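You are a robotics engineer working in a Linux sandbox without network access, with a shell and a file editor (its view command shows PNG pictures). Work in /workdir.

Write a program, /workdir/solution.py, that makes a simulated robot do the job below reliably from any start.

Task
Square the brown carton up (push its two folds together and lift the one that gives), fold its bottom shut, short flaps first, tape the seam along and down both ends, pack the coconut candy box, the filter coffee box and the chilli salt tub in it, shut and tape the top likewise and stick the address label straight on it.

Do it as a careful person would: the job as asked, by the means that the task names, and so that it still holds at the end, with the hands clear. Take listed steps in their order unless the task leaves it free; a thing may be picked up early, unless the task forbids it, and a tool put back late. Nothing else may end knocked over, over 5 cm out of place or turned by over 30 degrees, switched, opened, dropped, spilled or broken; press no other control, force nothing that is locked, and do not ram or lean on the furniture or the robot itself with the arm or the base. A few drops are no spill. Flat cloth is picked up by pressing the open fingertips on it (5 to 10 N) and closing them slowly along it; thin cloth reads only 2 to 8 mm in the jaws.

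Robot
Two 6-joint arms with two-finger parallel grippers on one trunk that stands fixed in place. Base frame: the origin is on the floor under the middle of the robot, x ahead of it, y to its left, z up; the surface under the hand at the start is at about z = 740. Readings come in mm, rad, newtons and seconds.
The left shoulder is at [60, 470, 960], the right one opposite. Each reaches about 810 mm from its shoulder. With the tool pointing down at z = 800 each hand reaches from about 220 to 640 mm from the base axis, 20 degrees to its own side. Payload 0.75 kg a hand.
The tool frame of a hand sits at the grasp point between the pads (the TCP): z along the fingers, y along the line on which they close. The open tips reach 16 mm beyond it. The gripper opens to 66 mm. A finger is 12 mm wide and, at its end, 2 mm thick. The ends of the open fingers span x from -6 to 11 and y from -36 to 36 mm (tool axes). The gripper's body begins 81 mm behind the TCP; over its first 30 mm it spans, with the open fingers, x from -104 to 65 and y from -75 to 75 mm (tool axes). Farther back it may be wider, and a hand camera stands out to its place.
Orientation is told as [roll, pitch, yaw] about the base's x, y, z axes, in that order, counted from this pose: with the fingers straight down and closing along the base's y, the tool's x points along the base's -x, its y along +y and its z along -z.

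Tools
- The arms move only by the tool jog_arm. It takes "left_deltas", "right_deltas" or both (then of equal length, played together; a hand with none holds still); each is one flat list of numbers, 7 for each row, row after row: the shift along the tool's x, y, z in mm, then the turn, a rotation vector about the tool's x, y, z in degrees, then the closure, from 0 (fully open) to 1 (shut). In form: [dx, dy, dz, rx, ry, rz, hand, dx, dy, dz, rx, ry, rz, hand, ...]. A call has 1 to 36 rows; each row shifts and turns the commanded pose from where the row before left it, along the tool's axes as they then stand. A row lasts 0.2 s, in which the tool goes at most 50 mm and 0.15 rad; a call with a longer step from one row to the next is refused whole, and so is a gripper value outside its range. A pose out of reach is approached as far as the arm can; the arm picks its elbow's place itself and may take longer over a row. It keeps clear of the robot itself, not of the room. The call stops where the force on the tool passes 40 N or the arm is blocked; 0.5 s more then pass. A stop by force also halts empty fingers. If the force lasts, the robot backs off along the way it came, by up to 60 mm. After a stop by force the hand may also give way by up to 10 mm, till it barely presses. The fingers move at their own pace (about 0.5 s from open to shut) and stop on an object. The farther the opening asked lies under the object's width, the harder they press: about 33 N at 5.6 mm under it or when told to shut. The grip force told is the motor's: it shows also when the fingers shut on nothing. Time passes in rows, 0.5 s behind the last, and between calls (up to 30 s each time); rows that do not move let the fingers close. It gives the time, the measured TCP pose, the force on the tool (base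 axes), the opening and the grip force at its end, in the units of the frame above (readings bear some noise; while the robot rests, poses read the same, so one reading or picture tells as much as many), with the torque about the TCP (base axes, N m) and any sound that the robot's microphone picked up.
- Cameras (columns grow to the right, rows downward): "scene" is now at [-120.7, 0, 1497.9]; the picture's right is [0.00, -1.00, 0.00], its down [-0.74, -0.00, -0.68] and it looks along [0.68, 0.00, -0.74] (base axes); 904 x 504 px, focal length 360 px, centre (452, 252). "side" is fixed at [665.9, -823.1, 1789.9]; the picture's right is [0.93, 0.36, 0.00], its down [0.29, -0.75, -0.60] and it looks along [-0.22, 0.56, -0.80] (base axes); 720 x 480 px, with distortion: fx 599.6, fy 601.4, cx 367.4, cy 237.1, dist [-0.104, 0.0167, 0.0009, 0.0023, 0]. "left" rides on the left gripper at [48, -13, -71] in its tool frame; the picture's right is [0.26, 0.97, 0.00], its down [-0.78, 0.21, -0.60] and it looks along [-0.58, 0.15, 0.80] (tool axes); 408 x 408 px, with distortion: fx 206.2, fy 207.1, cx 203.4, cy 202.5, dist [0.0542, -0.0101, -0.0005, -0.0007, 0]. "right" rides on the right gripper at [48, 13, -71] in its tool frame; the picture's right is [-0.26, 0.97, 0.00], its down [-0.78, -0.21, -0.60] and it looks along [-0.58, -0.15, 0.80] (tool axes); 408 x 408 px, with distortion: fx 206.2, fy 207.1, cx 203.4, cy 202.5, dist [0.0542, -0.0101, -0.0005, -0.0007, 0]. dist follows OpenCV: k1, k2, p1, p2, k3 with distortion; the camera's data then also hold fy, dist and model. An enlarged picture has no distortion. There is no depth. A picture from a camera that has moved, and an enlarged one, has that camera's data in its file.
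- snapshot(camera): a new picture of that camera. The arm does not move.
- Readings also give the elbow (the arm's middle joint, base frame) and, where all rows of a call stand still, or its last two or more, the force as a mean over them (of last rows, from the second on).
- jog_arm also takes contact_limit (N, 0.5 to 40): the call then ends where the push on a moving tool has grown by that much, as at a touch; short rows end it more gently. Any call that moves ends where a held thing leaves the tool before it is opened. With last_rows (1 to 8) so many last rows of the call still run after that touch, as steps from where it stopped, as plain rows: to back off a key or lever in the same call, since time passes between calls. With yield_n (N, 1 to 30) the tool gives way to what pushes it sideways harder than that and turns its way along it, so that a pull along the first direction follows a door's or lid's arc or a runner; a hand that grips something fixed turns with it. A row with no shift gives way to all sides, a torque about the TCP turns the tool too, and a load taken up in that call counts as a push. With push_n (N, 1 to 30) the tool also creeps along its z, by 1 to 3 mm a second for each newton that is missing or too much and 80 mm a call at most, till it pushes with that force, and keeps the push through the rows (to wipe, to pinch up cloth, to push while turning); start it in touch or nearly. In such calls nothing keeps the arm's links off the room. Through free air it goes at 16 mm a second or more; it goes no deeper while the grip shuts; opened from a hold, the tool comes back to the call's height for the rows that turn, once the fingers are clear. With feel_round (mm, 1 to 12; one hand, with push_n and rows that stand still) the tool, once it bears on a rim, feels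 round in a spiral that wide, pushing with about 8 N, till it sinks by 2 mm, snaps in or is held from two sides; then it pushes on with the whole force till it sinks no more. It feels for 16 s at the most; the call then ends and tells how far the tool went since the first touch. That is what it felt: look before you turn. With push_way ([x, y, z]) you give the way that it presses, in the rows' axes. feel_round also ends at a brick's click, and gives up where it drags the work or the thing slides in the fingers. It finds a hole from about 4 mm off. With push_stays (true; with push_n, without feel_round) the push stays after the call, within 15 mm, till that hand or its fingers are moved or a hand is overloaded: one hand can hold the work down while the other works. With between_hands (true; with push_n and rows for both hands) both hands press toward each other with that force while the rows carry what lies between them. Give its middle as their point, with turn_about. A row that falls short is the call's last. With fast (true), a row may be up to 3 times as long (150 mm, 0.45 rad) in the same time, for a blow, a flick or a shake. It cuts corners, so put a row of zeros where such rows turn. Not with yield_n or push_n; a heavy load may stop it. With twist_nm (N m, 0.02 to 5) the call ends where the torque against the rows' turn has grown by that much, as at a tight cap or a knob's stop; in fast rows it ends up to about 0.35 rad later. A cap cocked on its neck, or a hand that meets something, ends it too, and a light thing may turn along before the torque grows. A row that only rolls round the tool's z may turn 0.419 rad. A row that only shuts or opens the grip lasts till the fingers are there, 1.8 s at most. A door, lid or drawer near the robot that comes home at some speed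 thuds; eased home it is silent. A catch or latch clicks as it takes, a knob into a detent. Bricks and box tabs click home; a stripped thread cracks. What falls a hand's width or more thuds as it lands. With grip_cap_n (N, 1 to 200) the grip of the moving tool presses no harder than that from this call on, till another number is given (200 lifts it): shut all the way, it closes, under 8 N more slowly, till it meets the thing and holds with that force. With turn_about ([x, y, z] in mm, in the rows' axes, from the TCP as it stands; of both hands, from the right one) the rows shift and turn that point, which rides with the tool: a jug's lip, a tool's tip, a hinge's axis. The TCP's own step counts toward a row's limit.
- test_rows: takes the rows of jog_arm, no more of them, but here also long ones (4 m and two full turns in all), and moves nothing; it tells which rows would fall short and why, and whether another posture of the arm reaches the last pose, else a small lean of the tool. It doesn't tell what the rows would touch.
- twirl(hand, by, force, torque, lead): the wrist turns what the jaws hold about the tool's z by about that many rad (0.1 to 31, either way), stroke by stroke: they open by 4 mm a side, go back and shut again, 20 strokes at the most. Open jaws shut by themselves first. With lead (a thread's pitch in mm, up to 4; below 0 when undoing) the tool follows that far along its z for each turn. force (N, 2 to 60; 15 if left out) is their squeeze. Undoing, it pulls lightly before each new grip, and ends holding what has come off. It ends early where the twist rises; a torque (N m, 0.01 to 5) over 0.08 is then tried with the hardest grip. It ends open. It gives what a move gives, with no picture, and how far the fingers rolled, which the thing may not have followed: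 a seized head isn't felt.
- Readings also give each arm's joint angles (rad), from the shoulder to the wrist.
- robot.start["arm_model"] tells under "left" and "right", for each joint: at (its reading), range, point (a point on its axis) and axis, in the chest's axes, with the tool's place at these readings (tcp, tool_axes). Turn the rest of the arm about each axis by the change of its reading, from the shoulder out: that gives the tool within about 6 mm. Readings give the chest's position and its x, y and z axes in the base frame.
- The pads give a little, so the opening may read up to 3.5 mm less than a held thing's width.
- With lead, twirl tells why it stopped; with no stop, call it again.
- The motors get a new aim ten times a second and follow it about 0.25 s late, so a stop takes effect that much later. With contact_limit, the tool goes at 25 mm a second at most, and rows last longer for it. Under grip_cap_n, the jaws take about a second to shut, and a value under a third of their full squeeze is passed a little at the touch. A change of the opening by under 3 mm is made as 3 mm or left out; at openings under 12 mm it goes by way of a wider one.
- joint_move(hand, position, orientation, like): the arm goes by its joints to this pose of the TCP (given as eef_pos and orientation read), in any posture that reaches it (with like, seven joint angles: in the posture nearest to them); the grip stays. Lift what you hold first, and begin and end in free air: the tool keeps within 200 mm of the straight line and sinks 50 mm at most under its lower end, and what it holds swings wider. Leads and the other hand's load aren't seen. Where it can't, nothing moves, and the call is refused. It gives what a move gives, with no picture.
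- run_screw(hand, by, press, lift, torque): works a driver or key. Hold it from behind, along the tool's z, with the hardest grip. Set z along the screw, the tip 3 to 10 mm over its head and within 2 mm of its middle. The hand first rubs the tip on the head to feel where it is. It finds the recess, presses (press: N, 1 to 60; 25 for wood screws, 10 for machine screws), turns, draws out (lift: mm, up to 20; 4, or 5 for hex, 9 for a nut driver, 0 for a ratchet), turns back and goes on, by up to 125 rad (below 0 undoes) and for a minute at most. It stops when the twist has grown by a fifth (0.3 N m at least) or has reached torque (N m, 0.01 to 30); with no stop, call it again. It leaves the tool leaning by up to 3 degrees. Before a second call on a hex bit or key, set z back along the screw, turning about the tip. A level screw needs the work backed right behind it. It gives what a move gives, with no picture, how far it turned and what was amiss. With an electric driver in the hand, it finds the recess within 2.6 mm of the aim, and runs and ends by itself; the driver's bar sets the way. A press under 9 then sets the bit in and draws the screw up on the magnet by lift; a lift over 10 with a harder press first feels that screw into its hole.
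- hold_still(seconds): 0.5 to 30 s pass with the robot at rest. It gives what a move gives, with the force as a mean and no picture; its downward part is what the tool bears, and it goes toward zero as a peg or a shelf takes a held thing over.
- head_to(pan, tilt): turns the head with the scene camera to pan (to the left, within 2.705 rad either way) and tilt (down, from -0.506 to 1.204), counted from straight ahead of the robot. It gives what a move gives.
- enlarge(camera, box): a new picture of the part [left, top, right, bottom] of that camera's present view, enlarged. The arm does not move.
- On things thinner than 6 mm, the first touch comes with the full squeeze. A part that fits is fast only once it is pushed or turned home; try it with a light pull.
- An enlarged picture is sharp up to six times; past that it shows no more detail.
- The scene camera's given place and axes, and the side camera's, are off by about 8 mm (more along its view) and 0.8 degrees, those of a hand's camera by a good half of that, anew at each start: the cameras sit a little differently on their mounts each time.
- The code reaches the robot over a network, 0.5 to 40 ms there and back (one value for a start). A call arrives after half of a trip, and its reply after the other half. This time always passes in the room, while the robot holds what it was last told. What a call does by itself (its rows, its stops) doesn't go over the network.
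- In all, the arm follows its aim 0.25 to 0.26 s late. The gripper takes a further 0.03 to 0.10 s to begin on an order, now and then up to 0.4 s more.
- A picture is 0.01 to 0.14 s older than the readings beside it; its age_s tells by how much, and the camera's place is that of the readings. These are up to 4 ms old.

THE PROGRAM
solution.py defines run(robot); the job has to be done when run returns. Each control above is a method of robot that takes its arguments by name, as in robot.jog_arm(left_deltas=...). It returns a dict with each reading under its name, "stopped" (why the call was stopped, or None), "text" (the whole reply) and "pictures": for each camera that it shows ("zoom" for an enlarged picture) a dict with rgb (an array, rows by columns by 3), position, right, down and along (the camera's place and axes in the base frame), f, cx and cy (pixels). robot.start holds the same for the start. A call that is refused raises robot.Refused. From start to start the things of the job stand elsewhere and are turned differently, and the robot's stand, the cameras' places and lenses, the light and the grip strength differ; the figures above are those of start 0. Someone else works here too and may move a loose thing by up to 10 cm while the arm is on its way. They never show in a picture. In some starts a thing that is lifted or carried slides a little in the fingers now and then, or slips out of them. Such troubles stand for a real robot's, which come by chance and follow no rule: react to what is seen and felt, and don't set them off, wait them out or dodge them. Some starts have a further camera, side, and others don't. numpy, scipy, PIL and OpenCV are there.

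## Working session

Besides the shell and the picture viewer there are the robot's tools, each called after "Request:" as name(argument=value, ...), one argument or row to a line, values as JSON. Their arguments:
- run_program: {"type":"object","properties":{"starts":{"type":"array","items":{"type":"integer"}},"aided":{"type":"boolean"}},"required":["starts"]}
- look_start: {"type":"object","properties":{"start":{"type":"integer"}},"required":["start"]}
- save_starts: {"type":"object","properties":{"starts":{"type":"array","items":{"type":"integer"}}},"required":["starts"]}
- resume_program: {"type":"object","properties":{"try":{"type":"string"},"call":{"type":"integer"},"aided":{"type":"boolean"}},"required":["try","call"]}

Start 0 reads:
time: 0.0
left_eef_pos: [359.4, 214.0, 1037.7]
left_orientation: [0.014, 0.014, -0.004]
left_wrist_force: [-0.2, -0.4, -0.2]
left_torque: [0.01, 0.03, 0.0]
left_grip_width: 66.0
left_grip_force: 0.1
left_joint angles: [0.709, 0.131, 0.0, 1.48, 0.0, 1.552, 0.703]
left_elbow: [135.1, 406.0, 1249.9]
right_eef_pos: [393.7, -133.3, 968.7]
right_orientation: [-0.015, 0.017, 0.007]
right_wrist_force: [0.9, 0.1, 0.1]
right_torque: [-0.01, 0.04, -0.01]
right_grip_width: 66.0
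right_grip_force: 0.0
right_joint angles: [0.789, 0.438, 0.0, 1.258, 0.002, 1.468, 0.782]
right_elbow: [188.1, -340.9, 1205.9]
chest position: [0.1, -0.2, 960.0]
chest axes: [[1.0, 0.0, 0.0], [0.0, 1.0, 0.0], [0.0, 0.0, 1.0]]
head pan, tilt: [0.0, 0.829]
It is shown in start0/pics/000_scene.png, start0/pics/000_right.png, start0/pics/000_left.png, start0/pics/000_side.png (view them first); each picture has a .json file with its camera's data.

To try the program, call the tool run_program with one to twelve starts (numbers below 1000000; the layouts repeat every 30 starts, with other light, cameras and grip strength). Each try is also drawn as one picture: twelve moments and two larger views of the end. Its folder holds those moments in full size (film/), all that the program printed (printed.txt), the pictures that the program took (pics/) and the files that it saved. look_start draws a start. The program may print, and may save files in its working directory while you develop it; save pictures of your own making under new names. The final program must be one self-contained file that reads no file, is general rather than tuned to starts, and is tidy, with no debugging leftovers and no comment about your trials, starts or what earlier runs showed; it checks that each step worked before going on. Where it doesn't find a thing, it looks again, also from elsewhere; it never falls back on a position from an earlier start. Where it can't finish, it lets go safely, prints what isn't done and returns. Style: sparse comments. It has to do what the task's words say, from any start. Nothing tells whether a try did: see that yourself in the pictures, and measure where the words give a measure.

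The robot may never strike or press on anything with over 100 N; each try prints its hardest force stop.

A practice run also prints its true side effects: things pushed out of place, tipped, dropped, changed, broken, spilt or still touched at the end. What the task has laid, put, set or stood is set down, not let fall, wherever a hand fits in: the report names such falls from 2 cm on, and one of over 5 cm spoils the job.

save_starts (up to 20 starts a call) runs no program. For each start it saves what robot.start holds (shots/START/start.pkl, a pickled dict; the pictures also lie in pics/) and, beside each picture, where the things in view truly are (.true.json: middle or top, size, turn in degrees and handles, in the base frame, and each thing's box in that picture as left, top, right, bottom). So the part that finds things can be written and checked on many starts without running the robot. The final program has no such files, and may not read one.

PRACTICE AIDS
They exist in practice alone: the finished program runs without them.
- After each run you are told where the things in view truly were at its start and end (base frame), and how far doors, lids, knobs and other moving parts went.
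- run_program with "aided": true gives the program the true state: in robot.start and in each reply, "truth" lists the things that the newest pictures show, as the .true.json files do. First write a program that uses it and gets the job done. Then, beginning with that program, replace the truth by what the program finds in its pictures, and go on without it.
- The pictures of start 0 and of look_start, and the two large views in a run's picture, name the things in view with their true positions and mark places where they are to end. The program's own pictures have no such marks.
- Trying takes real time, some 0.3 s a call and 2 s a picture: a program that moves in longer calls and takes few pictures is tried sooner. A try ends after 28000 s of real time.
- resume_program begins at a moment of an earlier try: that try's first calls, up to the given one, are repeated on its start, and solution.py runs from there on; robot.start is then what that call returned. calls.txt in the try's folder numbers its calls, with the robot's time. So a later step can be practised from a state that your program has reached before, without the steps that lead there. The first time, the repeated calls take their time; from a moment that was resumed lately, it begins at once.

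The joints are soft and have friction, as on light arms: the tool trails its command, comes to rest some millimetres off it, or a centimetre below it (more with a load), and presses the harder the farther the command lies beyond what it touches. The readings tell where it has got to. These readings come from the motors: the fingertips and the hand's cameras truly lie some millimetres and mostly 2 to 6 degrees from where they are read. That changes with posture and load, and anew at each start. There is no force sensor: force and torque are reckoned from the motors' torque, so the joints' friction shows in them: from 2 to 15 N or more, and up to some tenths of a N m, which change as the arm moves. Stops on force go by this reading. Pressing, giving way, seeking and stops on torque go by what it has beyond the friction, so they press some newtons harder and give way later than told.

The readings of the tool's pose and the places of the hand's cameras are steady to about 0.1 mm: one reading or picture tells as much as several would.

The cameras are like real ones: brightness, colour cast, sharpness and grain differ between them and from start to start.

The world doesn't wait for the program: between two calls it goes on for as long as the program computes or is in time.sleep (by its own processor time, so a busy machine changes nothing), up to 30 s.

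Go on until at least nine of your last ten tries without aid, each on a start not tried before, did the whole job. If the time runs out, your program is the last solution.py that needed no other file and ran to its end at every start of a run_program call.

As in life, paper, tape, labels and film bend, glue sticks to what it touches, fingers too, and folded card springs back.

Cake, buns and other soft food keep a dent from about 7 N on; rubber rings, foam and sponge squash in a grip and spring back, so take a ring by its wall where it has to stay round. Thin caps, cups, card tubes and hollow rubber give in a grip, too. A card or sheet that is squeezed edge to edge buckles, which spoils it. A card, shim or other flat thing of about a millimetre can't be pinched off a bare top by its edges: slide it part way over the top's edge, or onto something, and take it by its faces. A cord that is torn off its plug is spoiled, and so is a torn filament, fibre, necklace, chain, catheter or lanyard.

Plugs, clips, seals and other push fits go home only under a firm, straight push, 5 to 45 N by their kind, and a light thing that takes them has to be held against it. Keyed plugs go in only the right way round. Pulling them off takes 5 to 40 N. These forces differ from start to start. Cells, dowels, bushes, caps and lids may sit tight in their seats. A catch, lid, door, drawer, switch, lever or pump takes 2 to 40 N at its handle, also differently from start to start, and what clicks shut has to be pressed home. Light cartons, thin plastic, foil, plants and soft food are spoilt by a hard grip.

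```bash
cd /workdir; ls -laR . | head -50; cat start0/pics/*.json; nproc; free -g; python3 --version
```

```text
.:
total 16
drwxr-xr-x  4 agent agent 4096 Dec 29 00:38 .
drwxr-xr-x 22 root  root  4096 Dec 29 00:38 ..
drwxr-xr-x  2 agent agent 4096 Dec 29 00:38 pics
drwxr-xr-x  3 agent agent 4096 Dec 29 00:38 start0

./pics:
total 8
drwxr-xr-x 2 agent agent 4096 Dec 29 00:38 .
drwxr-xr-x 4 agent agent 4096 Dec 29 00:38 ..

./start0:
total 12
drwxr-xr-x 3 agent agent 4096 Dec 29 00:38 .
drwxr-xr-x 4 agent agent 4096 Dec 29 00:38 ..
drwxr-xr-x 2 agent agent 4096 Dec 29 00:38 pics

./start0/pics:
total 1592
drwxr-xr-x 2 agent agent   4096 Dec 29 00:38 .
drwxr-xr-x 3 agent agent   4096 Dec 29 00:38 ..
-rw-r--r-- 1 agent agent    276 Jan  1  1970 000_left.json
-rw-r--r-- 1 agent agent 201531 Jan  1  1970 000_left.png
-rw-r--r-- 1 agent agent    277 Jan  1  1970 000_right.json
-rw-r--r-- 1 agent agent 255418 Jan  1  1970 000_right.png
-rw-r--r-- 1 agent agent    189 Jan  1  1970 000_scene.json
-rw-r--r-- 1 agent agent 698256 Jan  1  1970 000_scene.png
-rw-r--r-- 1 agent agent    272 Jan  1  1970 000_side.json
-rw-r--r-- 1 agent agent 439668 Jan  1  1970 000_side.png
{"position": [313.0, 200.5, 1109.1], "right": [-0.2514, 0.9677, 0.0167], "down": [0.7864, 0.1942, 0.5865], "along": [0.5643, 0.1606, -0.8098], "f": 206.2, "cx": 203.4, "cy": 202.5, "fy": 207.1, "dist": [0.0542, -0.0101, -0.0005, -0.0007, 0], "model": "radial", "age_s": 0.035}{"position": [346.8, -120.7, 1039.8], "right": [0.251, 0.9678, -0.0218], "down": [0.7879, -0.1912, 0.5854], "along": [0.5623, -0.164, -0.8105], "f": 206.2, "cx": 203.4, "cy": 202.5, "fy": 207.1, "dist": [0.0542, -0.0101, -0.0005, -0.0007, 0], "model": "radial", "age_s": 0.049}{"position": [-120.7, 0.0, 1497.9], "right": [0.0006, -1.0, 0.0], "down":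 [-0.737, -0.0004, -0.6759], "along": [0.6759, 0.0004, -0.737], "f": 359.7, "cx": 452.0, "cy": 252.0, "age_s": 0.04}{"position": [665.9, -823.1, 1789.9], "right": [0.9319, 0.3626, 0.0], "down": [0.2904, -0.7464, -0.5988], "along": [-0.2172, 0.558, -0.8009], "f": 599.6, "cx": 367.4, "cy": 237.1, "fy": 601.4, "dist": [-0.104, 0.0167, 0.0009, 0.0023, 0], "model": "radial", "age_s": 0.048}2
               total        used        free      shared  buff/cache   available
Mem:               3           0           3           0           0           3
Swap:              0           0           0
Python 3.13.15
```

View /workdir/start0/pics/000_scene.png

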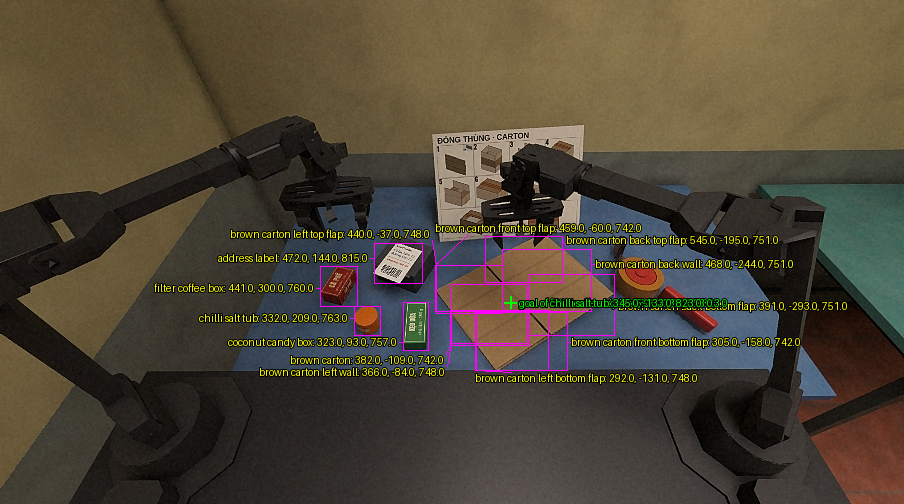

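View /workdir/start0/pics/000_side.png

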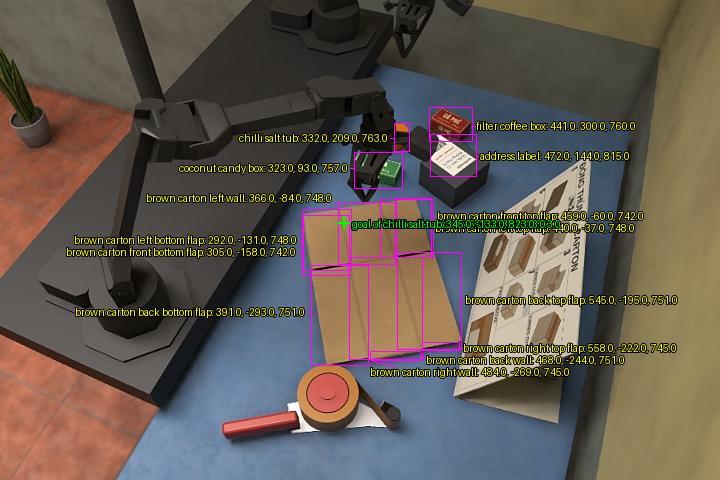

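View /workdir/start0/pics/000_left.png

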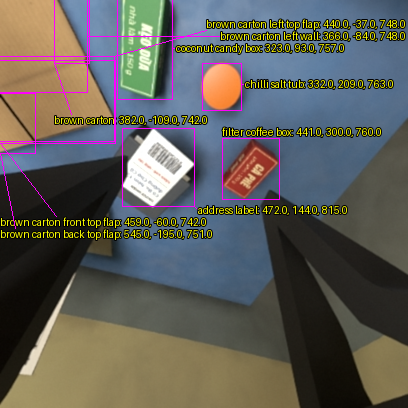

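View /workdir/start0/pics/000_right.png

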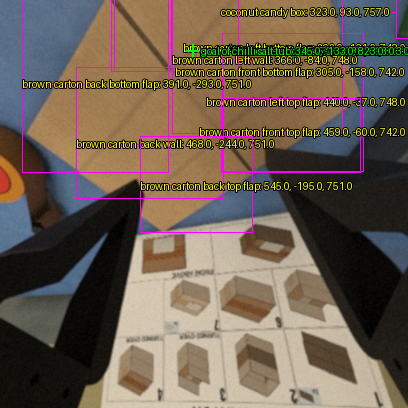

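Request:
save_starts(
  starts=[0,1,2,3,4,5,6,7,8,9,10,11,12,13,14,15,16,17,18,19],
)

```text
shots/0: start.pkl, pics/000_scene.true.json, pics/000_right.true.json, pics/000_left.true.json, pics/000_side.true.json
shots/1: start.pkl, pics/000_scene.true.json, pics/000_right.true.json, pics/000_left.true.json, pics/000_side.true.json
shots/2: start.pkl, pics/000_scene.true.json, pics/000_right.true.json, pics/000_left.true.json, pics/000_side.true.json
shots/3: start.pkl, pics/000_scene.true.json, pics/000_right.true.json, pics/000_left.true.json, pics/000_side.true.json
shots/4: start.pkl, pics/000_scene.true.json, pics/000_right.true.json, pics/000_left.true.json, pics/000_side.true.json
shots/5: start.pkl, pics/000_scene.true.json, pics/000_right.true.json, pics/000_left.true.json, pics/000_side.true.json
shots/6: start.pkl, pics/000_scene.true.json, pics/000_right.true.json, pics/000_left.true.json, pics/000_side.true.json
shots/7: start.pkl, pics/000_scene.true.json, pics/000_right.true.json, pics/000_left.true.json, pics/000_side.true.json
shots/8: start.pkl, pics/000_scene.true.json, pics/000_right.true.json, pics/000_left.true.json, pics/000_side.true.json
shots/9: start.pkl, pics/000_scene.true.json, pics/000_right.true.json, pics/000_left.true.json, pics/000_side.true.json
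shots/10: start.pkl, pics/000_scene.true.json, pics/000_right.true.json, pics/000_left.true.json, pics/000_side.true.json
shots/11: start.pkl, pics/000_scene.true.json, pics/000_right.true.json, pics/000_left.true.json, pics/000_side.true.json
shots/12: start.pkl, pics/000_scene.true.json, pics/000_right.true.json, pics/000_left.true.json, pics/000_side.true.json
shots/13: start.pkl, pics/000_scene.true.json, pics/000_right.true.json, pics/000_left.true.json, pics/000_side.true.json
shots/14: start.pkl, pics/000_scene.true.json, pics/000_right.true.json, pics/000_left.true.json, pics/000_side.true.json
shots/15: start.pkl, pics/000_scene.true.json, pics/000_right.true.json, pics/000_left.true.json, pics/000_side.true.json
shots/16: start.pkl, pics/000_scene.true.json, pics/000_right.true.json, pics/000_left.true.json, pics/000_side.true.json
shots/17: start.pkl, pics/000_scene.true.json, pics/000_right.true.json, pics/000_left.true.json, pics/000_side.true.json
shots/18: start.pkl, pics/000_scene.true.json, pics/000_right.true.json, pics/000_left.true.json, pics/000_side.true.json
shots/19: start.pkl, pics/000_scene.true.json, pics/000_right.true.json, pics/000_left.true.json, pics/000_side.true.json
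```

```bash
cd /workdir; ls -R shots | head -40; cat shots/0/pics/*scene*.true.json; pip list 2>/dev/null
```

```text
shots:
0
1
10
11
12
13
14
15
16
17
18
19
2
3
4
5
6
7
8
9

shots/0:
pics
start.pkl

shots/0/pics:
000_left.json
000_left.png
000_left.true.json
000_right.json
000_right.png
000_right.true.json
000_scene.json
000_scene.png
000_scene.true.json
000_side.json
000_side.png
000_side.true.json

{"time_s": 0.0, "things": [{"name": "brown carton", "centre": [382.0, -109.0, 742.0], "size": [220.0, 101.0, 4.0], "yaw": -57.0, "tilt": 0, "foot_top_z": [740.0, 743.0], "box": [450, 310, 529, 345]}, {"name": "coconut candy box", "centre": [323.0, 93.0, 757.0], "size": [110.0, 50.0, 34.0], "yaw": 1.0, "tilt": 0, "foot_top_z": [740.0, 774.0], "box": [403, 302, 428, 350]}, {"name": "brown carton inside", "top": [345.0, -133.0, 823.0], "size": [208.0, 148.0], "yaw": -57.0}, {"name": "filter coffee box", "centre": [441.0, 300.0, 760.0], "size": [90.0, 52.0, 40.0], "yaw": -16.0, "tilt": 0, "foot_top_z": [740.0, 780.0], "box": [320, 266, 357, 306]}, {"name": "chilli salt tub", "centre": [332.0, 209.0, 763.0], "size": [54.0, 54.0, 46.0], "yaw": -111.0, "tilt": 0, "foot_top_z": [740.0, 786.0], "box": [354, 306, 380, 335]}, {"name": "address label", "centre": [472.0, 144.0, 815.0], "size": [76.0, 114.0, 0.0], "yaw": -115.0, "tilt": 0, "foot_top_z": [814.0, 816.0], "box": [374, 243, 422, 283]}, {"name": "brown carton left wall", "centre": [366.0, -84.0, 748.0], "moves": "turns", "axis": [-0.84, -0.54, 0.0], "pivot": [409.0, -151.0, 749.0], "now": 2.0, "shut_open": [90.0, 0.0], "box": [451, 284, 526, 343]}, {"name": "brown carton left top flap", "centre": [440.0, -37.0, 748.0], "handles": [[467.0, -19.0, 748.0]], "moves": "turns", "axis": [-0.54, 0.84, -0.03], "pivot": [405.0, -58.0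, 748.0], "now": 0.0, "shut_open": [90.0, 0.0], "box": [436, 265, 502, 313]}, {"name": "brown carton left bottom flap", "centre": [292.0, -131.0, 748.0], "handles": [[279.0, -170.0, 749.0]], "moves": "turns", "axis": [0.54, -0.84, 0.03], "pivot": [327.0, -109.0, 748.0], "now": 0.0, "shut_open": [90.0, 0.0], "box": [475, 310, 548, 370]}, {"name": "brown carton front top flap", "centre": [459.0, -60.0, 742.0], "handles": [[486.0, -43.0, 742.0]], "moves": "turns", "axis": [0.54, -0.84, 0.0], "pivot": [425.0, -82.0, 742.0], "now": 0.0, "shut_open": [90.0, 0.0], "box": [435, 265, 502, 311]}, {"name": "brown carton front bottom flap", "centre": [305.0, -158.0, 742.0], "handles": [[259.0, -145.0, 742.0]], "moves": "turns", "axis": [-0.54, 0.84, 0.0], "pivot": [339.0, -136.0, 742.0], "now": 0.0, "shut_open": [90.0, 0.0], "box": [476, 312, 567, 370]}, {"name": "brown carton back wall", "centre": [468.0, -244.0, 751.0], "moves": "turns", "axis": [-0.84, -0.54, 0.0], "pivot": [527.0, -337.0, 749.0], "now": 178.0, "shut_open": [90.0, 0.0], "box": [502, 249, 591, 311]}, {"name": "brown carton back top flap", "centre": [545.0, -195.0, 751.0], "handles": [[572.0, -177.0, 751.0]], "moves": "turns", "axis": [-0.54, 0.84, 0.0], "pivot": [511.0, -217.0, 751.0], "now": 0.0, "shut_open": [90.0, 0.0], "box": [485, 236, 562, 282]}, {"name": "brown carton back bottom flap", "centre": [391.0, -293.0, 751.0], "handles": [[383.0, -340.0, 751.0]], "moves": "turns", "axis": [0.54, -0.84, 0.0], "pivot": [425.0, -271.0, 751.0], "now": 0.0, "shut_open": [90.0, 0.0], "box": [529, 274, 614, 335]}, {"name": "brown carton right wall", "centre": [484.0, -269.0, 745.0], "moves": "turns", "axis": [-0.84, -0.54, 0.0], "pivot": [441.0, -202.0, 743.0], "now": 2.0, "shut_open": [90.0, 0.0]}, {"name": "brown carton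 right top flap", "centre": [558.0, -222.0, 745.0], "handles": [[585.0, -205.0, 745.0]], "moves": "turns", "axis": [0.54, -0.84, 0.03], "pivot": [524.0, -244.0, 745.0], "now": -0.0, "shut_open": [90.0, 0.0]}]}
```

```bash
cd /workdir; python3 -c "
import pickle, json
d=pickle.load(open('shots/0/start.pkl','rb'))
for k,v in d.items():
    if k=='pictures':
        for c,p in v.items():
            print(c,{a:(b if a!='rgb' else b.shape) for a,b in p.items()})
    else: print(k,':',v)
for c in ['side','left','right']:
    t=json.load(open(f'shots/0/pics/000_{c}.true.json'))
    print(c,[x['name'] for x in t['things']])
for x in json.load(open(f'shots/0/pics/000_side.true.json'))['things']: print(x)
"; python3 -c "
import numpy, scipy, cv2, PIL; print(numpy.__version__, scipy.__version__, cv2.__version__, PIL.__version__)
try:
    import mujoco; print('mujoco')
except Exception as e: print(e)
try:
    import matplotlib; print('mpl')
except Exception as e: print(e)
"; which gcc g++ cc
```

```text
stopped : None
text : time: 0.0
left_eef_pos: [359.4, 214.0, 1037.7]
left_orientation: [0.014, 0.014, -0.004]
left_wrist_force: [-0.2, -0.4, -0.2]
left_torque: [0.01, 0.03, 0.0]
left_grip_width: 66.0
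left_grip_force: 0.1
left_joint angles: [0.709, 0.131, 0.0, 1.48, 0.0, 1.552, 0.703]
left_elbow: [135.1, 406.0, 1249.9]
right_eef_pos: [393.7, -133.3, 968.7]
right_orientation: [-0.015, 0.017, 0.007]
right_wrist_force: [0.9, 0.1, 0.1]
right_torque: [-0.01, 0.04, -0.01]
right_grip_width: 66.0
right_grip_force: 0.0
right_joint angles: [0.789, 0.438, 0.0, 1.258, 0.002, 1.468, 0.782]
right_elbow: [188.1, -340.9, 1205.9]
chest position: [0.1, -0.2, 960.0]
chest axes: [[1.0, 0.0, 0.0], [0.0, 1.0, 0.0], [0.0, 0.0, 1.0]]
head pan, tilt: [0.0, 0.829]
time : 0.0
left_eef_pos : [359.4, 214.0, 1037.7]
left_orientation : [0.014, 0.014, -0.004]
left_wrist_force : [-0.2, -0.4, -0.2]
left_torque : [0.01, 0.03, 0.0]
left_grip_width : 66.0
left_grip_force : 0.1
left_joint angles : [0.709, 0.131, 0.0, 1.48, 0.0, 1.552, 0.703]
left_elbow : [135.1, 406.0, 1249.9]
right_eef_pos : [393.7, -133.3, 968.7]
right_orientation : [-0.015, 0.017, 0.007]
right_wrist_force : [0.9, 0.1, 0.1]
right_torque : [-0.01, 0.04, -0.01]
right_grip_width : 66.0
right_grip_force : 0.0
right_joint angles : [0.789, 0.438, 0.0, 1.258, 0.002, 1.468, 0.782]
right_elbow : [188.1, -340.9, 1205.9]
chest position : [0.1, -0.2, 960.0]
chest axes : [[1.0, 0.0, 0.0], [0.0, 1.0, 0.0], [0.0, 0.0, 1.0]]
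head pan, tilt : [0.0, 0.829]
scene {'position': array([-120.7,    0. , 1497.9]), 'right': array([ 6.e-04, -1.e+00,  0.e+00]), 'down': array([-7.370e-01, -4.000e-04, -6.759e-01]), 'along': array([ 6.759e-01,  4.000e-04, -7.370e-01]), 'f': 359.7, 'cx': 452.0, 'cy': 252.0, 'age_s': 0.04, 'rgb': (504, 904, 3)}
right {'position': array([ 346.8, -120.7, 1039.8]), 'right': array([ 0.251 ,  0.9678, -0.0218]), 'down': array([ 0.7879, -0.1912,  0.5854]), 'along': array([ 0.5623, -0.164 , -0.8105]), 'f': 206.2, 'cx': 203.4, 'cy': 202.5, 'fy': 207.1, 'dist': array([ 0.0542, -0.0101, -0.0005, -0.0007,  0.    ]), 'model': 'radial', 'age_s': 0.049, 'rgb': (408, 408, 3)}
left {'position': array([ 313. ,  200.5, 1109.1]), 'right': array([-0.2514,  0.9677,  0.0167]), 'down': array([0.7864, 0.1942, 0.5865]), 'along': array([ 0.5643,  0.1606, -0.8098]), 'f': 206.2, 'cx': 203.4, 'cy': 202.5, 'fy': 207.1, 'dist': array([ 0.0542, -0.0101, -0.0005, -0.0007,  0.    ]), 'model': 'radial', 'age_s': 0.035, 'rgb': (408, 408, 3)}
side {'position': array([ 665.9, -823.1, 1789.9]), 'right': array([0.9319, 0.3626, 0.    ]), 'down': array([ 0.2904, -0.7464, -0.5988]), 'along': array([-0.2172,  0.558 , -0.8009]), 'f': 599.6, 'cx': 367.4, 'cy': 237.1, 'fy': 601.4, 'dist': array([-0.104 ,  0.0167,  0.0009,  0.0023,  0.    ]), 'model': 'radial', 'age_s': 0.048, 'rgb': (480, 720, 3)}
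arm_model : {'left': {'at': [0.70791, 0.13142, 0.0, 1.48039, -0.0007, 1.55107, 0.70407], 'range': [[-3.05433, 3.05433], [-1.81514, 1.22173], [0.0, 0.0], [0.03491, 3.10669], [-3.05433, 3.05433], [-1.8326, 2.19911], [-3.05433, 3.05433]], 'point': [[60.0, 470.0, -48.0], [60.0, 470.0, 0.0], [60.0, 470.0, 0.0], [134.7, 406.1, 289.6], [286.5, 276.1, 281.4], [362.4, 211.2, 277.4], [360.8, 212.7, 172.6]], 'axis': [[0.0, 0.0, -1.0], [0.6502, 0.7598, 0.0], [0.0, 0.0, 0.0], [0.6502, 0.7598, 0.0], [-0.7591, 0.6496, 0.0408], [0.6502, 0.7598, 0.0007], [0.0155, -0.0142, 0.9998]], 'slides': [False, False, False, False, False, False, False], 'tcp': [359.4, 214.0, 77.7], 'tool_axes': [[-0.9999, 0.0028, 0.0148], [0.003, 0.9999, 0.0142], [-0.0147, 0.0142, -0.9998]]}, 'right': {'at': [0.78889, 0.43843, 0.0, 1.25856, 0.00122, 1.46852, 0.78138], 'range': [[-3.05433, 3.05433], [-1.81514, 1.22173], [0.0, 0.0], [0.03491, 3.10669], [-3.05433, 3.05433], [-1.8326, 2.19911], [-3.05433, 3.05433]], 'point': [[60.0, -470.0, -48.1], [60.0, -470.0, 0.0], [60.0, -470.0, 0.0], [187.7, -341.4, 246.4], [327.5, -200.6, 221.2], [397.4, -130.2, 208.6], [395.6, -131.9, 103.9]], 'axis': [[0.0, 0.0, 1.0], [-0.7096, 0.7046, 0.0], [0.0, 0.0, 0.0], [-0.7096, 0.7046, 0.0], [0.699, 0.704, -0.1259], [-0.7095, 0.7047, 0.0012], [-0.0178, -0.0161, -0.9997]], 'slides': [False, False, False, False, False, False, False], 'tcp': [393.9, -133.4, 8.9], 'tool_axes': [[-0.9998, -0.0064, 0.0171], [-0.0067, 0.9998, -0.016], [-0.017, -0.0161, -0.9997]]}}
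side ['brown carton', 'coconut candy box', 'brown carton inside', 'filter coffee box', 'chilli salt tub', 'address label', 'brown carton left wall', 'brown carton left top flap', 'brown carton left bottom flap', 'brown carton front top flap', 'brown carton front bottom flap', 'brown carton back wall', 'brown carton back top flap', 'brown carton back bottom flap', 'brown carton right wall', 'brown carton right top flap']
left ['brown carton', 'coconut candy box', 'brown carton inside', 'filter coffee box', 'chilli salt tub', 'address label', 'brown carton left wall', 'brown carton left top flap', 'brown carton left bottom flap', 'brown carton front top flap', 'brown carton front bottom flap', 'brown carton back wall', 'brown carton back top flap', 'brown carton back bottom flap', 'brown carton right wall', 'brown carton right top flap']
right ['brown carton', 'coconut candy box', 'brown carton inside', 'filter coffee box', 'chilli salt tub', 'address label', 'brown carton left wall', 'brown carton left top flap', 'brown carton left bottom flap', 'brown carton front top flap', 'brown carton front bottom flap', 'brown carton back wall', 'brown carton back top flap', 'brown carton back bottom flap', 'brown carton right wall', 'brown carton right top flap']
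{'name': 'brown carton', 'centre': [382.0, -109.0, 742.0], 'size': [220.0, 101.0, 4.0], 'yaw': -57.0, 'tilt': 0, 'foot_top_z': [740.0, 743.0]}
{'name': 'coconut candy box', 'centre': [323.0, 93.0, 757.0], 'size': [110.0, 50.0, 34.0], 'yaw': 1.0, 'tilt': 0, 'foot_top_z': [740.0, 774.0], 'box': [354, 152, 402, 188]}
{'name': 'brown carton inside', 'top': [345.0, -133.0, 823.0], 'size': [208.0, 148.0], 'yaw': -57.0}
{'name': 'filter coffee box', 'centre': [441.0, 300.0, 760.0], 'size': [90.0, 52.0, 40.0], 'yaw': -16.0, 'tilt': 0, 'foot_top_z': [740.0, 780.0], 'box': [429, 107, 472, 141]}
{'name': 'chilli salt tub', 'centre': [332.0, 209.0, 763.0], 'size': [54.0, 54.0, 46.0], 'yaw': -111.0, 'tilt': 0, 'foot_top_z': [740.0, 786.0], 'box': [394, 123, 409, 151]}
{'name': 'address label', 'centre': [472.0, 144.0, 815.0], 'size': [76.0, 114.0, 0.0], 'yaw': -115.0, 'tilt': 0, 'foot_top_z': [814.0, 816.0], 'box': [430, 134, 476, 176]}
{'name': 'brown carton left wall', 'centre': [366.0, -84.0, 748.0], 'moves': 'turns', 'axis': [-0.84, -0.54, 0.0], 'pivot': [409.0, -151.0, 749.0], 'now': 2.0, 'shut_open': [90.0, 0.0], 'box': [338, 202, 395, 264]}
{'name': 'brown carton left top flap', 'centre': [440.0, -37.0, 748.0], 'handles': [[467.0, -19.0, 748.0]], 'moves': 'turns', 'axis': [-0.54, 0.84, -0.03], 'pivot': [405.0, -58.0, 748.0], 'now': 0.0, 'shut_open': [90.0, 0.0], 'box': [380, 198, 431, 257]}
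{'name': 'brown carton left bottom flap', 'centre': [292.0, -131.0, 748.0], 'handles': [[279.0, -170.0, 749.0]], 'moves': 'turns', 'axis': [0.54, -0.84, 0.03], 'pivot': [327.0, -109.0, 748.0], 'now': 0.0, 'shut_open': [90.0, 0.0], 'box': [303, 209, 351, 270]}
{'name': 'brown carton front top flap', 'centre': [459.0, -60.0, 742.0], 'handles': [[486.0, -43.0, 742.0]], 'moves': 'turns', 'axis': [0.54, -0.84, 0.0], 'pivot': [425.0, -82.0, 742.0], 'now': 0.0, 'shut_open': [90.0, 0.0], 'box': [396, 199, 433, 257]}
{'name': 'brown carton front bottom flap', 'centre': [305.0, -158.0, 742.0], 'handles': [[259.0, -145.0, 742.0]], 'moves': 'turns', 'axis': [-0.54, 0.84, 0.0], 'pivot': [339.0, -136.0, 742.0], 'now': 0.0, 'shut_open': [90.0, 0.0], 'box': [302, 215, 349, 275]}
{'name': 'brown carton back wall', 'centre': [468.0, -244.0, 751.0], 'moves': 'turns', 'axis': [-0.84, -0.54, 0.0], 'pivot': [527.0, -337.0, 749.0], 'now': 178.0, 'shut_open': [90.0, 0.0], 'box': [349, 257, 422, 359]}
{'name': 'brown carton back top flap', 'centre': [545.0, -195.0, 751.0], 'handles': [[572.0, -177.0, 751.0]], 'moves': 'turns', 'axis': [-0.54, 0.84, 0.0], 'pivot': [511.0, -217.0, 751.0], 'now': 0.0, 'shut_open': [90.0, 0.0], 'box': [397, 252, 461, 349]}
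{'name': 'brown carton back bottom flap', 'centre': [391.0, -293.0, 751.0], 'handles': [[383.0, -340.0, 751.0]], 'moves': 'turns', 'axis': [0.54, -0.84, 0.0], 'pivot': [425.0, -271.0, 751.0], 'now': 0.0, 'shut_open': [90.0, 0.0], 'box': [311, 265, 368, 365]}
{'name': 'brown carton right wall', 'centre': [484.0, -269.0, 745.0], 'moves': 'turns', 'axis': [-0.84, -0.54, 0.0], 'pivot': [441.0, -202.0, 743.0], 'now': 2.0, 'shut_open': [90.0, 0.0], 'box': [370, 351, 420, 360]}
{'name': 'brown carton right top flap', 'centre': [558.0, -222.0, 745.0], 'handles': [[585.0, -205.0, 745.0]], 'moves': 'turns', 'axis': [0.54, -0.84, 0.03], 'pivot': [524.0, -244.0, 745.0], 'now': -0.0, 'shut_open': [90.0, 0.0], 'box': [422, 342, 459, 350]}
2.3.5 1.16.1 4.12.0 12.3.0
mujoco
No module named 'matplotlib'which: no gcc in (/usr/local/sbin:/usr/local/bin:/usr/sbin:/usr/bin:/sbin:/bin)
which: no g++ in (/usr/local/sbin:/usr/local/bin:/usr/sbin:/usr/bin:/sbin:/bin)
which: no cc in (/usr/local/sbin:/usr/local/bin:/usr/sbin:/usr/bin:/sbin:/bin)
```

```bash
cd /workdir; mkdir -p v; python3 -c "
from PIL import Image
import os
for g in range(2):
    W=Image.new('RGB',(3*560,4*290))
    for i in range(10):
        s=g*10+i
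        im=Image.open(f'shots/{s}/pics/000_scene.png').crop((170,110,730,400))
        W.paste(im,((i%3)*560,(i//3)*290))
    W.save(f'v/m{g}.png')
"
```

```text
(no output)
```

View /workdir/v/m0.png

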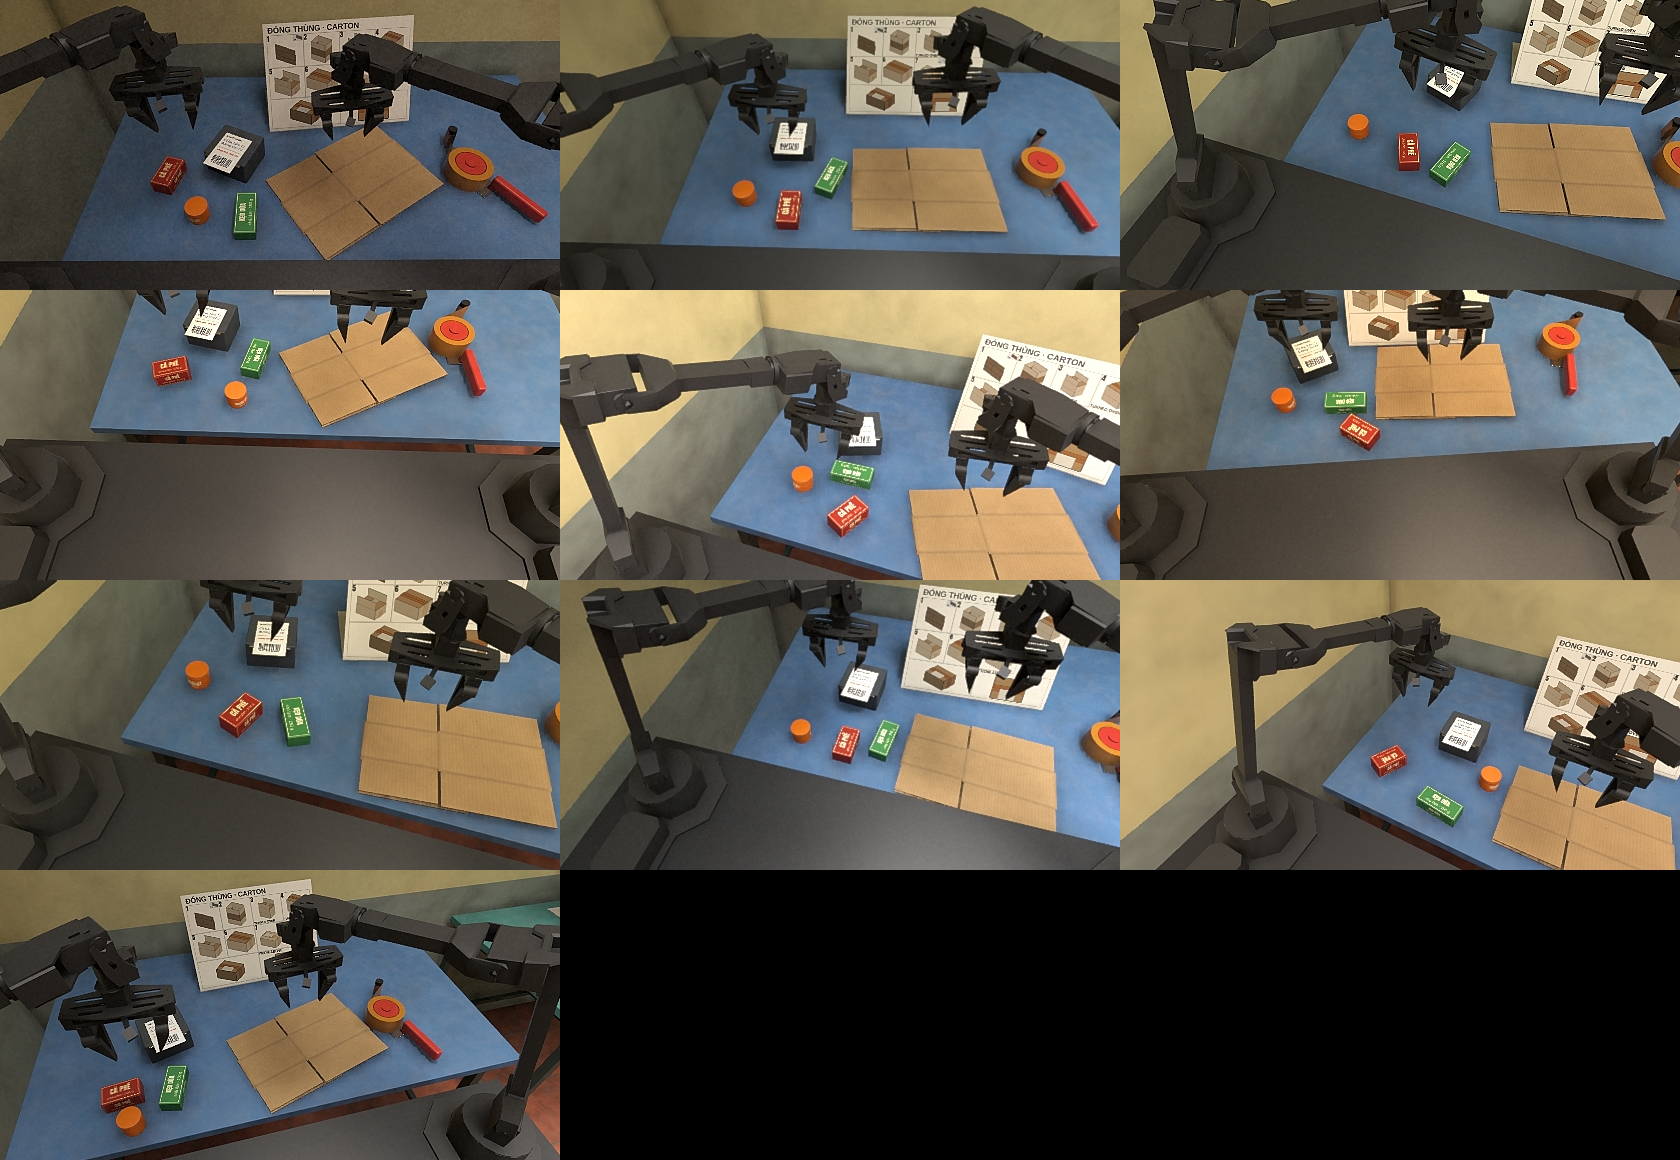

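View /workdir/v/m1.png

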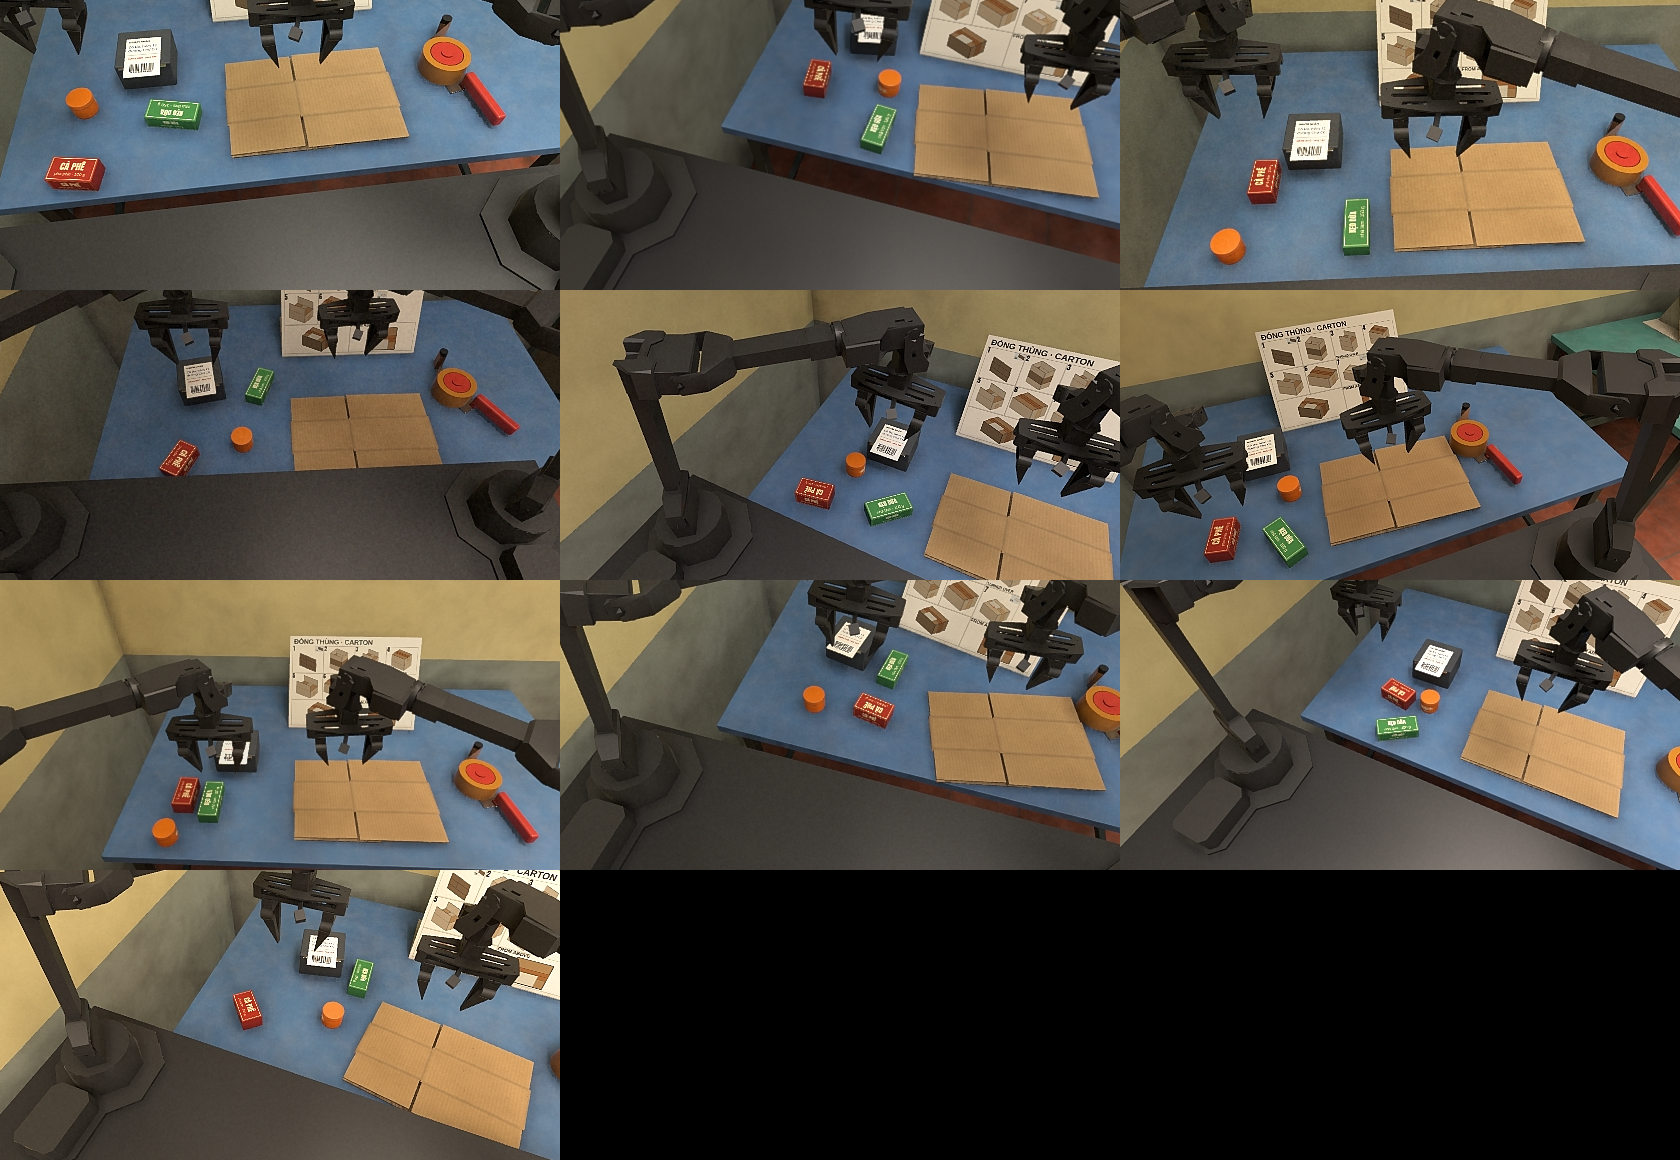

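Request:
save_starts(
  starts=[20,21,22,23,24,25,26,27,28,29],
)

```text
shots/20: start.pkl, pics/000_scene.true.json, pics/000_right.true.json, pics/000_left.true.json, pics/000_side.true.json
shots/21: start.pkl, pics/000_scene.true.json, pics/000_right.true.json, pics/000_left.true.json, pics/000_side.true.json
shots/22: start.pkl, pics/000_scene.true.json, pics/000_right.true.json, pics/000_left.true.json, pics/000_side.true.json
shots/23: start.pkl, pics/000_scene.true.json, pics/000_right.true.json, pics/000_left.true.json, pics/000_side.true.json
shots/24: start.pkl, pics/000_scene.true.json, pics/000_right.true.json, pics/000_left.true.json, pics/000_side.true.json
shots/25: start.pkl, pics/000_scene.true.json, pics/000_right.true.json, pics/000_left.true.json, pics/000_side.true.json
shots/26: start.pkl, pics/000_scene.true.json, pics/000_right.true.json, pics/000_left.true.json, pics/000_side.true.json
shots/27: start.pkl, pics/000_scene.true.json, pics/000_right.true.json, pics/000_left.true.json, pics/000_side.true.json
shots/28: start.pkl, pics/000_scene.true.json, pics/000_right.true.json, pics/000_left.true.json, pics/000_side.true.json
shots/29: start.pkl, pics/000_scene.true.json, pics/000_right.true.json, pics/000_left.true.json, pics/000_side.true.json
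```

```bash
cd /workdir; cat > tab.py <<'E'
import pickle, json, numpy as np
for s in range(30):
    d=pickle.load(open(f'shots/{s}/start.pkl','rb'))
    T={}
    for c in d['pictures']:
        for x in json.load(open(f'shots/{s}/pics/000_{c}.true.json'))['things']: T[x['name']]=x
    f=lambda n:(' '.join('%d'%v for v in T[n]['centre'])+' y%d'%T[n]['yaw']) if n in T else '-'
    sc=d['pictures']['scene']
    print(s,'C',f('brown carton'),T['brown carton']['size'],'|cand',f('coconut candy box'),'|cof',f('filter coffee box'),'|tub',f('chilli salt tub'),'|lab',f('address label'),'|cam',sc['position'].round(),sc['f'],d['head pan, tilt'],d['chest position'],'side' in d['pictures'])
print(set(T))
E
python3 tab.py
```

```text
0 C 382 -109 742 y-57 [220.0, 101.0, 4.0] |cand 323 93 757 y1 |cof 441 300 760 y-16 |tub 332 209 763 y-111 |lab 472 144 815 y-115 |cam [-121.    0. 1498.] 359.7 [0.0, 0.829] [0.1, -0.2, 960.0] True
1 C 400 -120 742 y-90 [220.0, 101.0, 4.0] |cand 414 44 757 y-22 |cof 310 145 760 y0 |tub 352 266 763 y110 |lab 505 160 815 y-90 |cam [-121.    3. 1497.] 333.2 [0.031, 0.84] [-0.0, 0.1, 960.0] True
2 C 408 -171 742 y-75 [220.0, 101.0, 4.0] |cand 336 39 757 y159 |cof 336 148 760 y-160 |tub 367 297 763 y79 |lab 566 101 815 y-111 |cam [-134.   24. 1486.] 341.9 [0.318, 0.97] [-0.2, -0.0, 960.1] True
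3 C 445 -114 742 y-63 [220.0, 101.0, 4.0] |cand 481 100 757 y166 |cof 428 319 760 y-73 |tub 354 140 763 y-51 |lab 552 235 815 y-103 |cam [-137.    4. 1479.] 343.6 [0.052, 1.07] [-0.0, -0.1, 960.1] True
4 C 392 -100 742 y-73 [220.0, 101.0, 4.0] |cand 481 194 757 y91 |cof 352 166 760 y-31 |tub 423 313 763 y-132 |lab 592 202 815 y-71 |cam [-121.   28. 1504.] 358.9 [0.318, 0.757] [-0.0, -0.1, 960.0] True
5 C 465 -88 742 y-93 [220.0, 101.0, 4.0] |cand 389 104 757 y87 |cof 293 67 760 y53 |tub 404 270 763 y-19 |lab 520 193 815 y-67 |cam [-136.   -6. 1480.] 326.2 [-0.077, 1.054] [0.1, 0.0, 960.0] True
6 C 414 -124 742 y-86 [220.0, 101.0, 4.0] |cand 400 140 757 y-155 |cof 381 258 760 y-21 |tub 461 395 763 y-92 |lab 582 250 815 y-78 |cam [-126.   23. 1482.] 419.0 [0.278, 0.942] [-0.3, 0.1, 960.0] True
7 C 347 -118 742 y-95 [220.0, 101.0, 4.0] |cand 360 52 757 y-9 |cof 318 148 760 y-3 |tub 326 280 763 y38 |lab 495 152 815 y-95 |cam [-130.   21. 1489.] 320.5 [0.265, 0.934] [0.0, 0.0, 960.0] TrueTraceback (most recent call last):
  File "/workdir/tab.py", line 9, in <module>
    print(s,'C',f('brown carton'),T['brown carton']['size'],'|cand',f('coconut candy box'),'|cof',f('filter coffee box'),'|tub',f('chilli salt tub'),'|lab',f('address label'),'|cam',sc['position'].round(),sc['f'],d['head pan, tilt'],d['chest position'],'side' in d['pictures'])
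                                  ~^^^^^^^^^^^^^^^^
KeyError: 'brown carton'
```

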